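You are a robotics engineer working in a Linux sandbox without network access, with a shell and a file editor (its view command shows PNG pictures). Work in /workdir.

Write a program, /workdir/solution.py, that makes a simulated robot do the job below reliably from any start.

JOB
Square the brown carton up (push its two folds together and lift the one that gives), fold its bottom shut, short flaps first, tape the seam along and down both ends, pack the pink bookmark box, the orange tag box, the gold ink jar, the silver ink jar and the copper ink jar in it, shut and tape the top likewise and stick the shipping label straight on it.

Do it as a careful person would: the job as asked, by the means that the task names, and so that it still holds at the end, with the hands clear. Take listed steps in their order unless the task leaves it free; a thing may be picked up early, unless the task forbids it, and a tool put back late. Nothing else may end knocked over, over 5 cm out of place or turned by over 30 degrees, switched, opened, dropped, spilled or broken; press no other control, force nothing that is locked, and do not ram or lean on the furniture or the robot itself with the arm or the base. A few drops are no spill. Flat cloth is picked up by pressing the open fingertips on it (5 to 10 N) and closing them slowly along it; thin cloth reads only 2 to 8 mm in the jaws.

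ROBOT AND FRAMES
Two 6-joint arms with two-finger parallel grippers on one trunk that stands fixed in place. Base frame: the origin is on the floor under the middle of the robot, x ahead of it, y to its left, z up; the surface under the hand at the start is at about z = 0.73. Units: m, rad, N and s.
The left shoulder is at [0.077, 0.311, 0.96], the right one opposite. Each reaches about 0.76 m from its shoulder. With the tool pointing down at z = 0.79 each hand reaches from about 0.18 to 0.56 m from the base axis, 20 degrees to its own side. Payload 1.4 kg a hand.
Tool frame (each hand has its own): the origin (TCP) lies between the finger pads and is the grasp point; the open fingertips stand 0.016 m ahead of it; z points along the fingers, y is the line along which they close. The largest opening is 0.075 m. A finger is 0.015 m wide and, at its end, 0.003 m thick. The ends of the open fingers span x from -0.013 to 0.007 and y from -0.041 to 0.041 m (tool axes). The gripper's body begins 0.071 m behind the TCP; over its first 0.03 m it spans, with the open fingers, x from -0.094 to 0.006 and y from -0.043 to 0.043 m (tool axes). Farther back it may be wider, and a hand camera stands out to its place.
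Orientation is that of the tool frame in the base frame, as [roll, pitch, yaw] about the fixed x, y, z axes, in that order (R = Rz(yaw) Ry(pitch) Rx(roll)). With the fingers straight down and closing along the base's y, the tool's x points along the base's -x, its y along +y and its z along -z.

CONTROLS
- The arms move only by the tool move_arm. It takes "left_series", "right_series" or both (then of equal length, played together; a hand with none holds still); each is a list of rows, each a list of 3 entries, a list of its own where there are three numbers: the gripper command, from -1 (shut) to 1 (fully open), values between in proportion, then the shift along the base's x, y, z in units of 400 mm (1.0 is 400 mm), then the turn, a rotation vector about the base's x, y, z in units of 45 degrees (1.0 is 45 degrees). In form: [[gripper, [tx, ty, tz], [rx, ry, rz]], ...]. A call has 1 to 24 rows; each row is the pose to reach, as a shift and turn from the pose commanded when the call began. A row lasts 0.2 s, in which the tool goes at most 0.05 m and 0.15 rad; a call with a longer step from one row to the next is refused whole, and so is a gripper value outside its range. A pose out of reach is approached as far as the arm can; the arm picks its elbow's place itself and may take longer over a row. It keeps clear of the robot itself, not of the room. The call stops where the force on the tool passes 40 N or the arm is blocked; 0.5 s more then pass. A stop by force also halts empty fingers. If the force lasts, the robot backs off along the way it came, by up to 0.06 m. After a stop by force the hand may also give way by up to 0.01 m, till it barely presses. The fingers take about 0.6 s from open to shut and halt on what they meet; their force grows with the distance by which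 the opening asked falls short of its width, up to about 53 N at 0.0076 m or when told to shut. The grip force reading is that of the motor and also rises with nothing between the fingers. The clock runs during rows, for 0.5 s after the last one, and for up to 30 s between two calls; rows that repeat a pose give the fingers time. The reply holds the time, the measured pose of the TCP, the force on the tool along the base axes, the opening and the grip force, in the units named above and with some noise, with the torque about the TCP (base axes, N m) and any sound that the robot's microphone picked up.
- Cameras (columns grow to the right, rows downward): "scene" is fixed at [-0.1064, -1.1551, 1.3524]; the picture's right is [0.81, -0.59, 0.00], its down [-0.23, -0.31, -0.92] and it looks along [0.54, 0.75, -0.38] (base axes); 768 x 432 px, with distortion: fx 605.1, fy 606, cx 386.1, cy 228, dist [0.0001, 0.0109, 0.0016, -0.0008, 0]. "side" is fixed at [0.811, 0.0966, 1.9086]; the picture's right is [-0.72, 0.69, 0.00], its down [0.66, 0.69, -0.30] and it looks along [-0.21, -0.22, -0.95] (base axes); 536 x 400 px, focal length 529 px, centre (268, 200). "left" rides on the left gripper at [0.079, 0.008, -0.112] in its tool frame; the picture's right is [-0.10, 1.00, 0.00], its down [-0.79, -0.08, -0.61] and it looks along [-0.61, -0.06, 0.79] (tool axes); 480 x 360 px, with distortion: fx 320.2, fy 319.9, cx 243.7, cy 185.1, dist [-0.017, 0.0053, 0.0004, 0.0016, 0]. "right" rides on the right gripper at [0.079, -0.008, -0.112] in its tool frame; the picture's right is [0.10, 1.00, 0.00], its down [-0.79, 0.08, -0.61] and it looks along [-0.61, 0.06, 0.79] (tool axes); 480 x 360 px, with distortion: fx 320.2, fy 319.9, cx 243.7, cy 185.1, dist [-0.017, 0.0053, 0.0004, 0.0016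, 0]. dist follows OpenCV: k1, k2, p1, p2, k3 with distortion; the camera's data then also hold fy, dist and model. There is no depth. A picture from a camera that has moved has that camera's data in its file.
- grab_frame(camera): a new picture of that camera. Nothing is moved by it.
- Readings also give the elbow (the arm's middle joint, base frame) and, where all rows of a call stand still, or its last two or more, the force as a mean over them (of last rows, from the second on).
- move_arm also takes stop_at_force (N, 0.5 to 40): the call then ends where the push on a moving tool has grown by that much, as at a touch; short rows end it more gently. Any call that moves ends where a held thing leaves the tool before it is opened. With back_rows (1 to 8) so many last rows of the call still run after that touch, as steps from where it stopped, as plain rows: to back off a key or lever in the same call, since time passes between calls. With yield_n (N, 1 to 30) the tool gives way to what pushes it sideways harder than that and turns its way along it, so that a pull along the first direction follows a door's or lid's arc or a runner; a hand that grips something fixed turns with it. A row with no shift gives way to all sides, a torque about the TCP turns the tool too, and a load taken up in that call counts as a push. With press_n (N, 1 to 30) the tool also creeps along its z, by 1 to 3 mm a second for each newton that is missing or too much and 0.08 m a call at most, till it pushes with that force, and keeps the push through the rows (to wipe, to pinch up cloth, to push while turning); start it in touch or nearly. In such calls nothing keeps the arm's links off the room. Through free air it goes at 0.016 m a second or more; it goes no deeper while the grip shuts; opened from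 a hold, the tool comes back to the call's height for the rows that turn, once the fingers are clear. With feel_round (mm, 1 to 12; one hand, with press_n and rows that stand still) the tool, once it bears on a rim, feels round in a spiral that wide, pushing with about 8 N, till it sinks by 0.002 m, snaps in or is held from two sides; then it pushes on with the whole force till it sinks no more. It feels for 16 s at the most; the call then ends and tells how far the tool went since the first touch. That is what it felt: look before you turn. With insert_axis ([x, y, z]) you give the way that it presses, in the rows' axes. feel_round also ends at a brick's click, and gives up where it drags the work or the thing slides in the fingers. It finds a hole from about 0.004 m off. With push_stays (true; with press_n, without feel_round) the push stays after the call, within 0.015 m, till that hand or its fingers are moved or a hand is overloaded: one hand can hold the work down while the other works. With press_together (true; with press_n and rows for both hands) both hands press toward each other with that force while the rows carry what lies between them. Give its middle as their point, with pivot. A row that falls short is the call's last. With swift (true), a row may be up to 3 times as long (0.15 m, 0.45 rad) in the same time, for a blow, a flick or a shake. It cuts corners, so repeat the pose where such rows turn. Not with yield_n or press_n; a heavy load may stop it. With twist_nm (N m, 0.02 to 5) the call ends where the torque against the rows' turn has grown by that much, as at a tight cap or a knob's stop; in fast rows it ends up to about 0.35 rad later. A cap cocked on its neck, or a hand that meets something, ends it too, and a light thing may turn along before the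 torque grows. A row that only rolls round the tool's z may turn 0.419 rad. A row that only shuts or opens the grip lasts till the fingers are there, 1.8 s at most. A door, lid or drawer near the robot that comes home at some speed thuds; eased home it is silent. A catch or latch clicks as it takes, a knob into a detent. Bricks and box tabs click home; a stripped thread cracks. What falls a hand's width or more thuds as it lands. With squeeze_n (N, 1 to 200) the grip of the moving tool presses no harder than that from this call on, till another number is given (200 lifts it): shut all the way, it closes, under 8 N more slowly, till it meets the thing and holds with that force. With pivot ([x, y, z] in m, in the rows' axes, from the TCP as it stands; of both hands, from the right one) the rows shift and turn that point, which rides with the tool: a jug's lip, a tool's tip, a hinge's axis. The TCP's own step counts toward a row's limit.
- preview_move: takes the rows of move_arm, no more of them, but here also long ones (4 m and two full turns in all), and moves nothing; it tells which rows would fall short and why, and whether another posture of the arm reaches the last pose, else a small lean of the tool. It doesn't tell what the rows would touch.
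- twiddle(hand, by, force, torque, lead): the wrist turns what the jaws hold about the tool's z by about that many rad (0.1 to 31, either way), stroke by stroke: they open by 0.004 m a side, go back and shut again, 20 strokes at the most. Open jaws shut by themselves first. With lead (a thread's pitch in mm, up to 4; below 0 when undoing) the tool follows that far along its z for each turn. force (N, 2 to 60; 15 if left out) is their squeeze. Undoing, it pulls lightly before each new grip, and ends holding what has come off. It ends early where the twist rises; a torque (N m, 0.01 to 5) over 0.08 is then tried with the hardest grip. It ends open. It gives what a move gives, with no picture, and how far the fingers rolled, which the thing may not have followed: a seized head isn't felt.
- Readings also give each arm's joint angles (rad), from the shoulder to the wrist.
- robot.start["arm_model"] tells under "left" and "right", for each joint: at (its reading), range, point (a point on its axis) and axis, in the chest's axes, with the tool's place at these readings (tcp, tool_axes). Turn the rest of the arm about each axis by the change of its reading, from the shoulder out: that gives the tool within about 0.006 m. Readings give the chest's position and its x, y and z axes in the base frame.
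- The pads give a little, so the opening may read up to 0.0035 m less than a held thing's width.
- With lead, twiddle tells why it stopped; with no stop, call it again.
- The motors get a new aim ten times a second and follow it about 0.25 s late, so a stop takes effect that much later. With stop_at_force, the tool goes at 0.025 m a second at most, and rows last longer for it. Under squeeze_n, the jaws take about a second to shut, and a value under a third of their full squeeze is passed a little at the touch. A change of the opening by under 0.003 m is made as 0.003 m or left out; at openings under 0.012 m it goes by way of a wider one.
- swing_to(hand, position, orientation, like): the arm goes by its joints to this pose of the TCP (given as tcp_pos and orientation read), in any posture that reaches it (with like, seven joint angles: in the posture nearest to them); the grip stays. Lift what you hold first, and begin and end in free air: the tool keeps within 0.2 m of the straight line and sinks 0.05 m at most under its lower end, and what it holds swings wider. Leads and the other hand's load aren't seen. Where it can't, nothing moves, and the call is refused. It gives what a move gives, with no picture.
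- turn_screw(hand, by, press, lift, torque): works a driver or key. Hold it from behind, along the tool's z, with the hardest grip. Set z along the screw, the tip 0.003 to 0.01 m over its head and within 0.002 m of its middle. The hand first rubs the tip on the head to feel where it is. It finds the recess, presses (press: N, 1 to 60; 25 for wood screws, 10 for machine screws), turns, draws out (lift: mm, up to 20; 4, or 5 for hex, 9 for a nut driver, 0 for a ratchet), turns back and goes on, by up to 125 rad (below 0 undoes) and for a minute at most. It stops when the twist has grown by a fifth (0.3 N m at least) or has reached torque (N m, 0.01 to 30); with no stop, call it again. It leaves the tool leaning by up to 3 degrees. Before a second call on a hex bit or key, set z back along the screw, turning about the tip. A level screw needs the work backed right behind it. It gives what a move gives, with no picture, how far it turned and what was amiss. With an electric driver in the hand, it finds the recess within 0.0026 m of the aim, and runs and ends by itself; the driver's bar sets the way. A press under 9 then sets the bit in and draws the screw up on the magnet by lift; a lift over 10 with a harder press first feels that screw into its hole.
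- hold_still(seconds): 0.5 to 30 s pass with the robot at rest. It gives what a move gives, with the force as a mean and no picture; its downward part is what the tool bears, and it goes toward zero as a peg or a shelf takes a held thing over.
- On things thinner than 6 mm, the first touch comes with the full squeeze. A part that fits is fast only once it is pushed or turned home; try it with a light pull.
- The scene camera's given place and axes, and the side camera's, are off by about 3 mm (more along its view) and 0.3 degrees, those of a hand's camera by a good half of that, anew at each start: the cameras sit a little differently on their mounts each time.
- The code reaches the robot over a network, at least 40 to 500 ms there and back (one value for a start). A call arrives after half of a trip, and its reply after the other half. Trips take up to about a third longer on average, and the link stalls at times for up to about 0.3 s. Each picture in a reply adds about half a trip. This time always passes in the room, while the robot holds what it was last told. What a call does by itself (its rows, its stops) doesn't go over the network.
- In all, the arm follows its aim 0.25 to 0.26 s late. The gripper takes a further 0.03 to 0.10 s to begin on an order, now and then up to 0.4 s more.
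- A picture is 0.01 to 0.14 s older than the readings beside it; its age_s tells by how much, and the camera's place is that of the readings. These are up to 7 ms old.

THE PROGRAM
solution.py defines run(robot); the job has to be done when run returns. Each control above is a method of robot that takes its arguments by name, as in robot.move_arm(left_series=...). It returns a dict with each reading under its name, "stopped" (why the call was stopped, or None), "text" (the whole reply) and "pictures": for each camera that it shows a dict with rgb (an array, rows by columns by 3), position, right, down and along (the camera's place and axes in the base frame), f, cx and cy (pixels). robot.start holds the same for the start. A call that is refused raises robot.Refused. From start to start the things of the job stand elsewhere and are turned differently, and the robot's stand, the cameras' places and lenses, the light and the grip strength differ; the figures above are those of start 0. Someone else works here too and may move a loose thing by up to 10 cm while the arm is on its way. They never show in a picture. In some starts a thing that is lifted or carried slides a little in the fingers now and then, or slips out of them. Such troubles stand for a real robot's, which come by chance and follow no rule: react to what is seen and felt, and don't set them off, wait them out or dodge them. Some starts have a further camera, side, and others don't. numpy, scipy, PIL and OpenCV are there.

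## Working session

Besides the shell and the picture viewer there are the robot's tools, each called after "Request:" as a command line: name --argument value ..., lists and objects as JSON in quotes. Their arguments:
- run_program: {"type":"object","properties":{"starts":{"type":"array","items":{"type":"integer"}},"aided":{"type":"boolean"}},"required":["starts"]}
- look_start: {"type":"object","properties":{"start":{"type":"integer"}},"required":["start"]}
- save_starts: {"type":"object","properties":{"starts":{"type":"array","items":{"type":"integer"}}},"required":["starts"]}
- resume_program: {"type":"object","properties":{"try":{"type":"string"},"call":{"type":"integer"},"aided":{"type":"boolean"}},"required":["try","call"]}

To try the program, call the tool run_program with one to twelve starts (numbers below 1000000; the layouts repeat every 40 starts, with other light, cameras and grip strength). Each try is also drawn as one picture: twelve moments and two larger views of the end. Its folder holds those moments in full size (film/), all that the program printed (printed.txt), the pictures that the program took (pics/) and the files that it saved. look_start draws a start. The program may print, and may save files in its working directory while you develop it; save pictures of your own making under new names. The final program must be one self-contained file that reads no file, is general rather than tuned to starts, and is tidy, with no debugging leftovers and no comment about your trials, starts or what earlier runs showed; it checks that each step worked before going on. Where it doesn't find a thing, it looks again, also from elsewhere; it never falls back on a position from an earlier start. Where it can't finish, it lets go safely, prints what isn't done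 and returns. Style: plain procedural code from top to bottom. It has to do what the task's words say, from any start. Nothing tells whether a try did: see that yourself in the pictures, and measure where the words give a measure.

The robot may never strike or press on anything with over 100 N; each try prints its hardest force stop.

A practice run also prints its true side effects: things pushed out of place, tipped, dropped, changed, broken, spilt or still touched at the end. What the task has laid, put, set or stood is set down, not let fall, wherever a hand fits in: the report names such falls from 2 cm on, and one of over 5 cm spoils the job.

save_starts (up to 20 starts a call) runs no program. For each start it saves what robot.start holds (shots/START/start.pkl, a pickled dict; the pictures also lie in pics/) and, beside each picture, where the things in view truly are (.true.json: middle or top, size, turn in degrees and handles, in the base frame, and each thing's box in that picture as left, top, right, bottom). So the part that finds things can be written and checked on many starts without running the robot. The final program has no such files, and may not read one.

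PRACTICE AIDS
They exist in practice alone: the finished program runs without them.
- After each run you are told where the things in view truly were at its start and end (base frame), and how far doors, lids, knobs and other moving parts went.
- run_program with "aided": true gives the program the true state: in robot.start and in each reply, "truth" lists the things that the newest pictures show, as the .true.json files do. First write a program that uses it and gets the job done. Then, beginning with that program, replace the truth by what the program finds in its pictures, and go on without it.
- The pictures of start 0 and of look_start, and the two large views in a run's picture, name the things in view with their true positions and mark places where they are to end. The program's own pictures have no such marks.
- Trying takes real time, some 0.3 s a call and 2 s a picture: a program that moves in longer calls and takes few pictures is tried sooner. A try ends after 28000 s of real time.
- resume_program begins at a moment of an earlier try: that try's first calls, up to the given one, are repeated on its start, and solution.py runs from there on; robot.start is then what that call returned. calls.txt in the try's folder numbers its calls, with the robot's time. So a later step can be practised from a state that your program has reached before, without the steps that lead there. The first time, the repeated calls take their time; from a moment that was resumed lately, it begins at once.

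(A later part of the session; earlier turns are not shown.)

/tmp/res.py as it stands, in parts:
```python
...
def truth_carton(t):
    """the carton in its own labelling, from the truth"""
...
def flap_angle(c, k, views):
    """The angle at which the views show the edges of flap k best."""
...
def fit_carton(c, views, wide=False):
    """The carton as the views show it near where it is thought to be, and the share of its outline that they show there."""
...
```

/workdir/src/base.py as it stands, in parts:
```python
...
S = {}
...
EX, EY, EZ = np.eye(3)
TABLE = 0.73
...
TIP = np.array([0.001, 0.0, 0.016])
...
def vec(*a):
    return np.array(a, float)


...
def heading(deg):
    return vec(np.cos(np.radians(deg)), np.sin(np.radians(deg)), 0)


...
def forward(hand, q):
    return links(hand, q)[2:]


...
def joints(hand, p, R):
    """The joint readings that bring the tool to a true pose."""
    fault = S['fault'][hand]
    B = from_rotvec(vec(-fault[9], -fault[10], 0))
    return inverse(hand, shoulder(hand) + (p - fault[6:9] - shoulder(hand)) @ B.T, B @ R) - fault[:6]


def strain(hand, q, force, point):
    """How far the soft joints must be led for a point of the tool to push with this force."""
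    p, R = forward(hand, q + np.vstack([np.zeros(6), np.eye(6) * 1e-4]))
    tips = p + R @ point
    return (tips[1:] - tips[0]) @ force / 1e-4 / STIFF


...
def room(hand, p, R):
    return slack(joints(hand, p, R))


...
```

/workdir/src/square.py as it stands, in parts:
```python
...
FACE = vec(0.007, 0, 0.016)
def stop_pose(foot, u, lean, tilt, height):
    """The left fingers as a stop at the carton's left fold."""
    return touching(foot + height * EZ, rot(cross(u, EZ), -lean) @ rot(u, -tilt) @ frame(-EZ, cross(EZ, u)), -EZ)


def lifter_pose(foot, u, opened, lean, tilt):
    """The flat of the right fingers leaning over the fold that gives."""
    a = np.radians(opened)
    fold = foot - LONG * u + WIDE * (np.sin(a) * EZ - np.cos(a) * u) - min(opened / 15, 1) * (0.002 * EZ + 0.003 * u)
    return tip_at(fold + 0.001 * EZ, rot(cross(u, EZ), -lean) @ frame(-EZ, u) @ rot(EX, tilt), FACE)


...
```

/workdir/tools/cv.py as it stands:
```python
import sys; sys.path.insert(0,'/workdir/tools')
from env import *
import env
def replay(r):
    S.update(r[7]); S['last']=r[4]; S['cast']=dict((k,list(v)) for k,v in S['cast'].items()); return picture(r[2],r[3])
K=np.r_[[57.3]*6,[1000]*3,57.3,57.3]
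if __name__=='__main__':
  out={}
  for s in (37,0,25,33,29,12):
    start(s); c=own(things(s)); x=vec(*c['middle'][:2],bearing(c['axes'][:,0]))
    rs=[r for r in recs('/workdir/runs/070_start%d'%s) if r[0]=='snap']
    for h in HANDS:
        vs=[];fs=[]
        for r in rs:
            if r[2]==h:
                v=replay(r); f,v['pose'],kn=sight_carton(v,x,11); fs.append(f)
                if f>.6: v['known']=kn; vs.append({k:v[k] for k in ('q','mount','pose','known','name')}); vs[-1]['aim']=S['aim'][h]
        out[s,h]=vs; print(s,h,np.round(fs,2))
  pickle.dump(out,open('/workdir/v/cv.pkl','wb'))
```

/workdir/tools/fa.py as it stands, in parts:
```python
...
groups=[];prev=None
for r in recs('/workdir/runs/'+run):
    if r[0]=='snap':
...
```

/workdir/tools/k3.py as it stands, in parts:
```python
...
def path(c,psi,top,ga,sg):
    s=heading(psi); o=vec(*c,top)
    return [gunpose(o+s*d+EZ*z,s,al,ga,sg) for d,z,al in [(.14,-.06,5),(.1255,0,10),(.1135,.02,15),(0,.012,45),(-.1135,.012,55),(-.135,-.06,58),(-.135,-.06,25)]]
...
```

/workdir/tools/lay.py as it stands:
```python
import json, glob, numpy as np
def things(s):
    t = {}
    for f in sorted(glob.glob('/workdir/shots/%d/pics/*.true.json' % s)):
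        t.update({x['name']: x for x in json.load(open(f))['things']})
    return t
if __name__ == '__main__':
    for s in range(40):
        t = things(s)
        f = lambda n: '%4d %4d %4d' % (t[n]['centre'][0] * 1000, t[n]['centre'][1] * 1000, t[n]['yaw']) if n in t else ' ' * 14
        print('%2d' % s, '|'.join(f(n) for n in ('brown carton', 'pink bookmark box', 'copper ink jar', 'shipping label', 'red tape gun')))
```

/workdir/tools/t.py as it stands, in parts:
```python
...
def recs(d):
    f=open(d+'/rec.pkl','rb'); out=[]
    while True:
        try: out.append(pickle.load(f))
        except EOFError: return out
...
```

View /workdir/v/a.png

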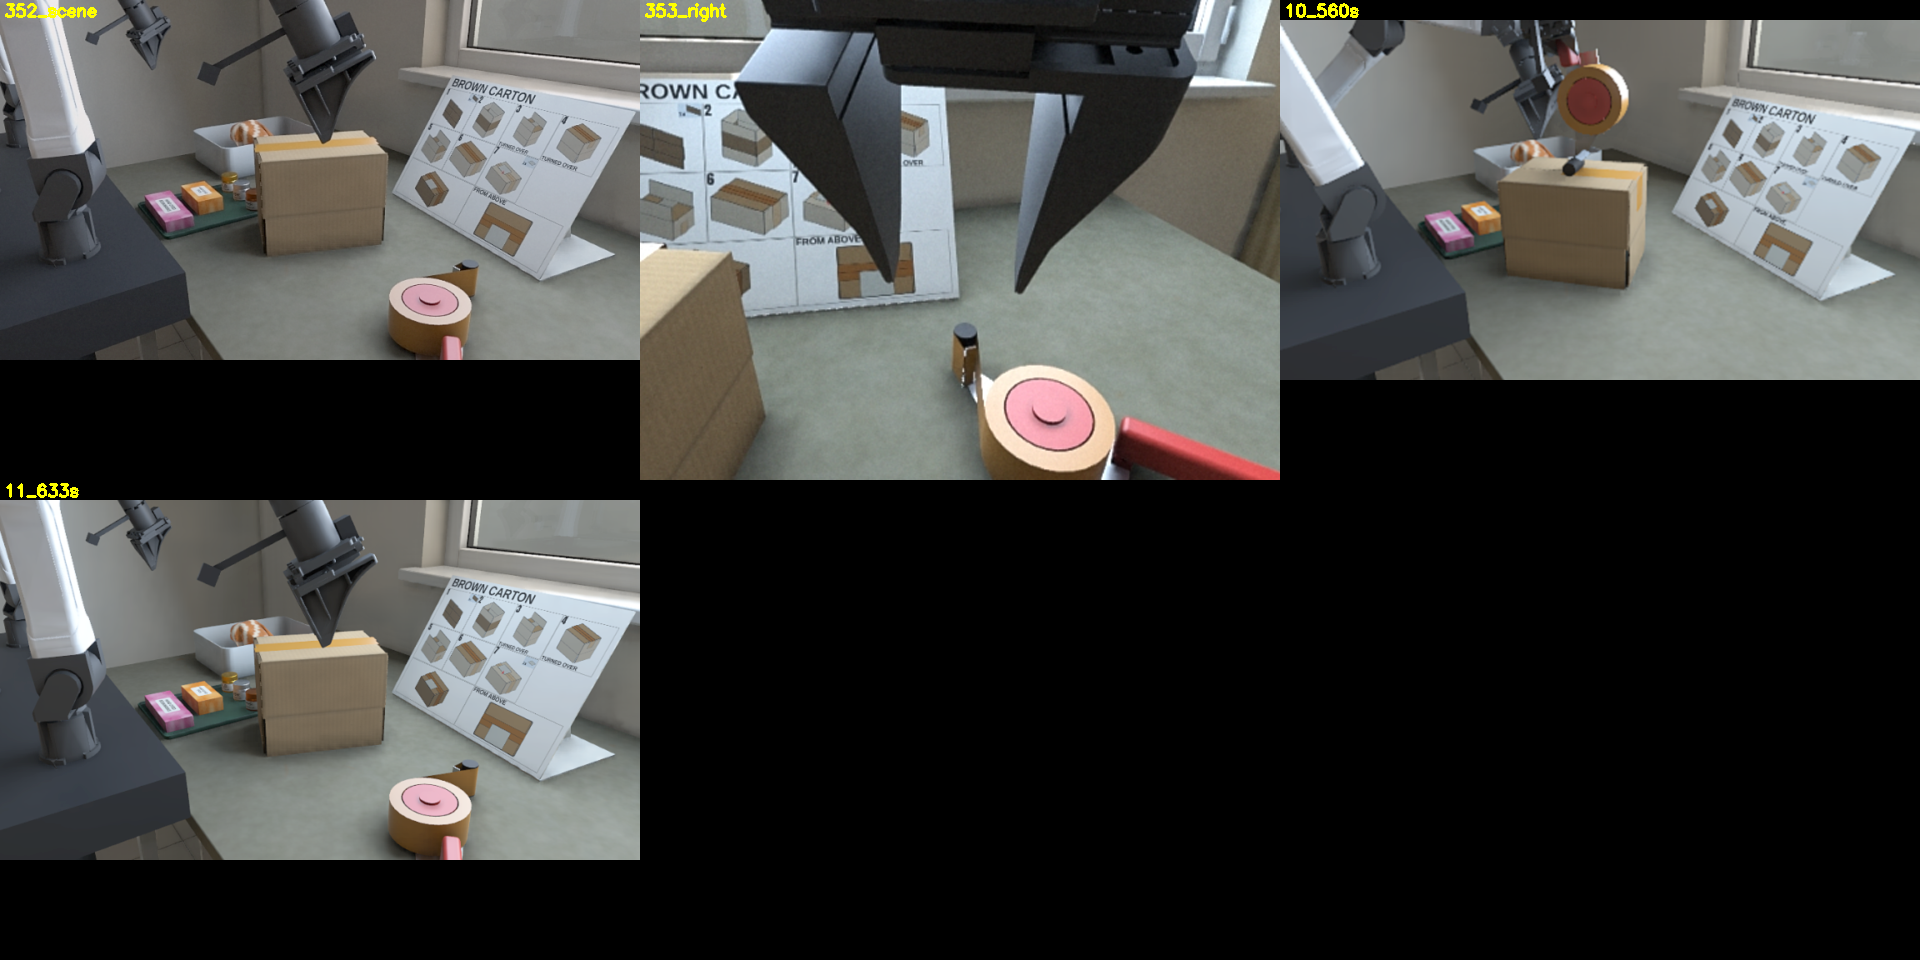

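```bash
cd /workdir && cat > /tmp/sq.py <<'E'
import sys; sys.path.insert(0,'/workdir/tools')
from env import *
exec(open('/workdir/src/square.py').read())
np.set_printoptions(precision=2,suppress=True,linewidth=200,legacy='1.25')
S['things']={}
def lead(hand,pose,force,point):
    q=joints(hand,*pose); return np.linalg.norm(forward(hand,q+strain(hand,q,force,point))[0]-forward(hand,q)[0])
for x in (0.36,0.40,0.44,0.47):
  for y in (-0.14,-0.19,-0.24,-0.30):
    o=''
    for yaw in (65,75,85,95,105):
        u=heading(yaw); foot=vec(x,y,TABLE)+0.185*u
        L=[(lead('left',stop_pose(foot,u,l,t,0),-26*u-8*EZ,TIP),l,t) for l in (20,30,40) for t in (5,15,25,35) if room('left',*stop_pose(foot,u,l,t,0))>0.2]
        R=[(lead('right',lifter_pose(foot,u,10,14,t),26*u,FACE),t) for t in range(-40,41,10) if min(room('right',*lifter_pose(foot,u,a,14,t)) for a in (0,75))>0.15]
        R2=[r for r in R if abs(r[1])<=10]
        o+=' | %3d: L%3.0f R%3.0f/%3.0f(%3d)'%(yaw,1000*min(L)[0] if L else 0,1000*min(R2)[0] if R2 else 0,1000*min(R)[0] if R else 0,min(R)[1] if R else 0)
    print('%.2f %.2f'%(x,y),o)
u=heading(78); foot=vec(.382,-.158,TABLE)+0.185*u
for t in (-20,0,20):
  for a in (0,75): print(t,a,np.degrees(joints('right',*lifter_pose(foot,u,a,14,t))).round(0))
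E
python3 /tmp/sq.py
```

```text
0.36 -0.14  |  65: L105 R  0/  0(  0) |  75: L 88 R  0/  0(  0) |  85: L 75 R  0/109(-30) |  95: L 80 R118/118( 10) | 105: L107 R131/131( 10)
0.36 -0.19  |  65: L110 R  0/  0(  0) |  75: L 91 R  0/  0(  0) |  85: L 82 R115/115( 10) |  95: L 93 R128/128( 10) | 105: L122 R141/141( 10)
0.36 -0.24  |  65: L115 R  0/  0(  0) |  75: L 97 R113/113( 10) |  85: L 89 R126/126( 10) |  95: L104 R140/140( 10) | 105: L132 R153/144( 20)
0.36 -0.30  |  65: L128 R114/114( 10) |  75: L105 R128/124( 20) |  85: L 99 R142/135( 20) |  95: L113 R154/145( 20) | 105: L139 R165/153( 20)
0.40 -0.14  |  65: L116 R  0/  0(  0) |  75: L 98 R  0/  0(  0) |  85: L 82 R117/116(-40) |  95: L 80 R126/126( 10) | 105: L100 R138/138( 10)
0.40 -0.19  |  65: L125 R  0/  0(  0) |  75: L102 R  0/111(-30) |  85: L 87 R121/121( 10) |  95: L 90 R133/133( 10) | 105: L113 R145/145( 10)
0.40 -0.24  |  65: L131 R  0/  0(  0) |  75: L107 R117/117( 10) |  85: L 93 R129/129( 10) |  95: L 99 R142/142( 10) | 105: L123 R154/154( 10)
0.40 -0.30  |  65: L147 R116/116( 10) |  75: L114 R129/129( 10) |  85: L101 R142/142( 10) |  95: L108 R154/154( 10) | 105: L131 R163/163( 10)
0.44 -0.14  |  65: L133 R  0/  0(  0) |  75: L110 R  0/  0(  0) |  85: L 92 R126/124(-40) |  95: L 83 R135/135(  0) | 105: L 95 R148/148(  0)
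0.44 -0.19  |  65: L145 R  0/  0(  0) |  75: L113 R  0/118(-40) |  85: L 95 R128/128( 10) |  95: L 90 R139/139( 10) | 105: L107 R151/151( 10)
0.44 -0.24  |  65: L151 R  0/116(-40) |  75: L122 R124/124(  0) |  85: L100 R134/134( 10) |  95: L 98 R146/146( 10) | 105: L116 R157/157( 10)
0.44 -0.30  |  65: L160 R122/122(  0) |  75: L130 R133/133( 10) |  85: L107 R145/145( 10) |  95: L106 R155/155( 10) | 105: L124 R164/164( 10)
0.47 -0.14  |  65: L149 R  0/  0(  0) |  75: L123 R  0/  0(  0) |  85: L100 R133/131(-40) |  95: L 87 R142/142(  0) | 105: L 93 R155/155(  0)
0.47 -0.19  |  65: L154 R  0/  0(  0) |  75: L127 R128/125(-40) |  85: L103 R135/135(  0) |  95: L 93 R147/147(  0) | 105: L104 R160/160(  0)
0.47 -0.24  |  65: L161 R  0/123(-40) |  75: L132 R129/129(-20) |  85: L107 R141/141(  0) |  95: L 99 R155/155(  0) | 105: L112 R167/167(  0)
0.47 -0.30  |  65: L179 R127/127(-30) |  75: L147 R138/138(  0) |  85: L114 R152/152(  0) |  95: L106 R164/164(  0) | 105: L119 R174/174(  0)
-20 0 [ -9.  18. 153. -11. -14.  88.]
-20 75 [ 16.  -3. 130.  41. -21. 114.]
0 0 [ -9.  26. 131.  24. -14.  93.]
0 75 [ 11.  13. 109.  63. -13. 114.]
20 0 [-10.  42. 107.  52. -12.  97.]
20 75 [  7.  31.  88.  84.  -6. 113.]
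```

```bash
cd /workdir && cat tools/fa.py; cat > tools/fa2.py <<'E'
import sys; sys.path.insert(0,'/workdir/tools')
from cv import *
import env
np.set_printoptions(precision=2,suppress=True,linewidth=200,legacy='1.25')
def groups(run):
    g=[]
    for r in recs('/workdir/runs/'+run):
        if r[0]=='snap': g.append(r)
        elif g: yield g; g=[]
    if g: yield g
def cases(run):
    for g in groups(run):
        if g[0][2]!='scene' or 'carton' not in g[0][7]: continue
        t={}
        for r in g:
            x=r[5] or []; x=x['things'] if isinstance(x,dict) else x
            t.update({i['name']:i for i in x})
        views=[replay(r) for r in g[:2]]; c=S['carton']
        if abs(c['axes'][2,2])<.9 or c['flaps'].max()<25: continue
        end=int(c['axes'][2,2]>0); tc=truth_carton(t)
        if tc is None: continue
        yield g[0][1],views,c,end,tc
if __name__=='__main__':
  for run in sys.argv[1:]:
    for n,views,c,end,tc in cases(run):
        ks=[4*end,4*end+2,4*end+1,4*end+3]
        if tc['flaps'][ks].max()<25: continue
        t0=time.time(); c2,found=fit_carton(c,views)
        print(run[:3],n,[v['name'][:2] for v in views],'%.2f'%found,'prior',c['flaps'][ks].round(0),'true',tc['flaps'][ks].round(0),'est',np.array([flap_angle(c2,k,views) for k in ks]),'%.1fs'%(time.time()-t0))
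E
python3 tools/fa2.py 080_start43 080_start57 078_start77 2>&1 | tail -40
```

```text
import sys; sys.path.insert(0,'/workdir/tools')
from cv import *
env.log=quiet
run=sys.argv[1]; start(int(run.split('start')[1])%40)
groups=[];prev=None
for r in recs('/workdir/runs/'+run):
    if r[0]=='snap':
        if prev=='snap': groups[-1].append(r)
        else: groups.append([r])
    prev=r[0]
for g in groups:
    if 'carton' not in g[0][7]: continue
    vs=[replay(r) for r in g]; c=S['carton']
    t={}
    for r in g:
        x=r[5] or []; x=x['things'] if isinstance(x,dict) else x; t.update({y['name']:y for y in x})
    tc=truth_carton(t)
    if tc is None: continue
    c,f=fit_carton(c,vs); end=int(c['axes'][2,2]>0)
    t0=time.time()
    print(g[0][1],[v['name'] for v in vs],'%.2f'%f,'believed',c['flaps'][4*end:4*end+4].round(0),'seen',[flap_angle(c,k,vs) for k in range(4*end,4*end+4)],'true',tc['flaps'][4*end:4*end+4].round(0),'%.1fs'%(time.time()-t0))
080 148 ['sc', 'le'] 0.76 prior [ 1. -3. -3. 61.] true [ 1.  0.  0. 61.] est [ 8 -4 -4 60] 1.8s
080 161 ['sc', 'le'] 0.80 prior [ 2. -1. -2. 88.] true [  1.   0.   0. 122.] est [ 8  0 -4 88] 1.8s
080 178 ['sc', 'le'] 0.80 prior [ 2.  0. 98. 88.] true [ 0.  0. 96. 92.] est [ 4 -4 96 92] 1.8s
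080 203 ['sc'] 0.77 prior [86.  1. 90. 90.] true [85.  0. 90. 92.] est [48 -4 96 92] 1.0s
080 209 ['sc'] 0.78 prior [90.  1. 90. 90.] true [90.  0. 90. 92.] est [48 -4 68 92] 1.1s
080 228 ['sc'] 0.80 prior [90. 42. 90. 90.] true [90. 41. 90. 92.] est [88 44 96 88] 1.0s
080 238 ['sc', 'ri'] 0.63 prior [90. 90. 90. 90.] true [58. 69. 88. 92.] est [60 56 92 84] 1.6s
080 276 ['sc', 'si'] 0.05 prior [90. 90. 90. 90.] true [51. 69. 87. 92.] est [ 88  68 112 120] 2.0s
080 165 ['sc', 'le'] 0.89 prior [-0. -2. -2. 61.] true [ 0. -1. -0. 72.] est [ 8 -8  0 60] 1.8s
080 178 ['sc', 'ri'] 0.82 prior [-1. -2. -1. 88.] true [  0.  -1.  -0. 105.] est [ 12  -4  -4 108] 1.9s
080 194 ['sc', 'le'] 0.82 prior [-1. -5. 98. 88.] true [ 0. -1. 95. 92.] est [ 4 -8 92 92] 1.8s
080 218 ['sc'] 0.75 prior [86. -3. 90. 90.] true [82.  0. 90. 92.] est [80 -8 56 88] 1.0s
080 225 ['sc'] 0.75 prior [90. -2. 90. 90.] true [90.  0. 90. 92.] est [92 -8 88 88] 1.0s
080 247 ['sc'] 0.74 prior [90. 42. 90. 90.] true [90. 44. 90. 92.] est [56 48 92 88] 1.0s
080 257 ['sc', 'ri'] 0.76 prior [90. 90. 90. 90.] true [90. 90. 90. 92.] est [88 92 88 88] 1.8s
080 318 ['sc', 'ri'] 0.20 prior [90. 90. 90. 90.] true [90. 90. 90. 92.] est [ 92  72 112  36] 1.9s
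078 526 ['sc'] 0.87 prior [ 7. -7. 61.  4.] true [ 1.  2. 65. -1.] est [ 8 -4 64 12] 1.0s
078 538 ['sc', 'ri'] 0.91 prior [ 5. -2. 88.  6.] true [ 1.  1. 92. -1.] est [ 8  0 92 20] 1.9s
078 552 ['sc'] 0.85 prior [ 4. -1. 88. 98.] true [ 1.  1. 92. 93.] est [  8  -4  88 116] 1.0s
078 573 ['sc', 'ri'] 0.91 prior [86.  1. 90. 90.] true [81. -1. 92. 89.] est [80 -4 92 84] 1.9s
078 581 ['sc'] 0.90 prior [90. -2. 90. 90.] true [90. -1. 92. 90.] est [ 68  -4  84 100] 1.0s
078 603 ['sc'] 0.88 prior [90. 42. 90. 90.] true [90. 44. 92. 90.] est [ 84  48  80 108] 1.0s
078 613 ['sc', 'ri'] 0.90 prior [90. 90. 90. 90.] true [90. 90. 92. 90.] est [88 88 84 96] 1.8s
078 671 ['sc'] 0.91 prior [90. 90. 90. 90.] true [90. 90. 92. 90.] est [88 88 92 92] 1.0s
078 673 ['sc'] 0.88 prior [90. 90. 90. 90.] true [90. 90. 92. 90.] est [88 88 88 88] 0.9s
078 714 ['sc', 'ri'] 0.88 prior [90. 90. 90. 90.] true [90. 90. 92. 90.] est [ 88  92  84 112] 1.9s
```

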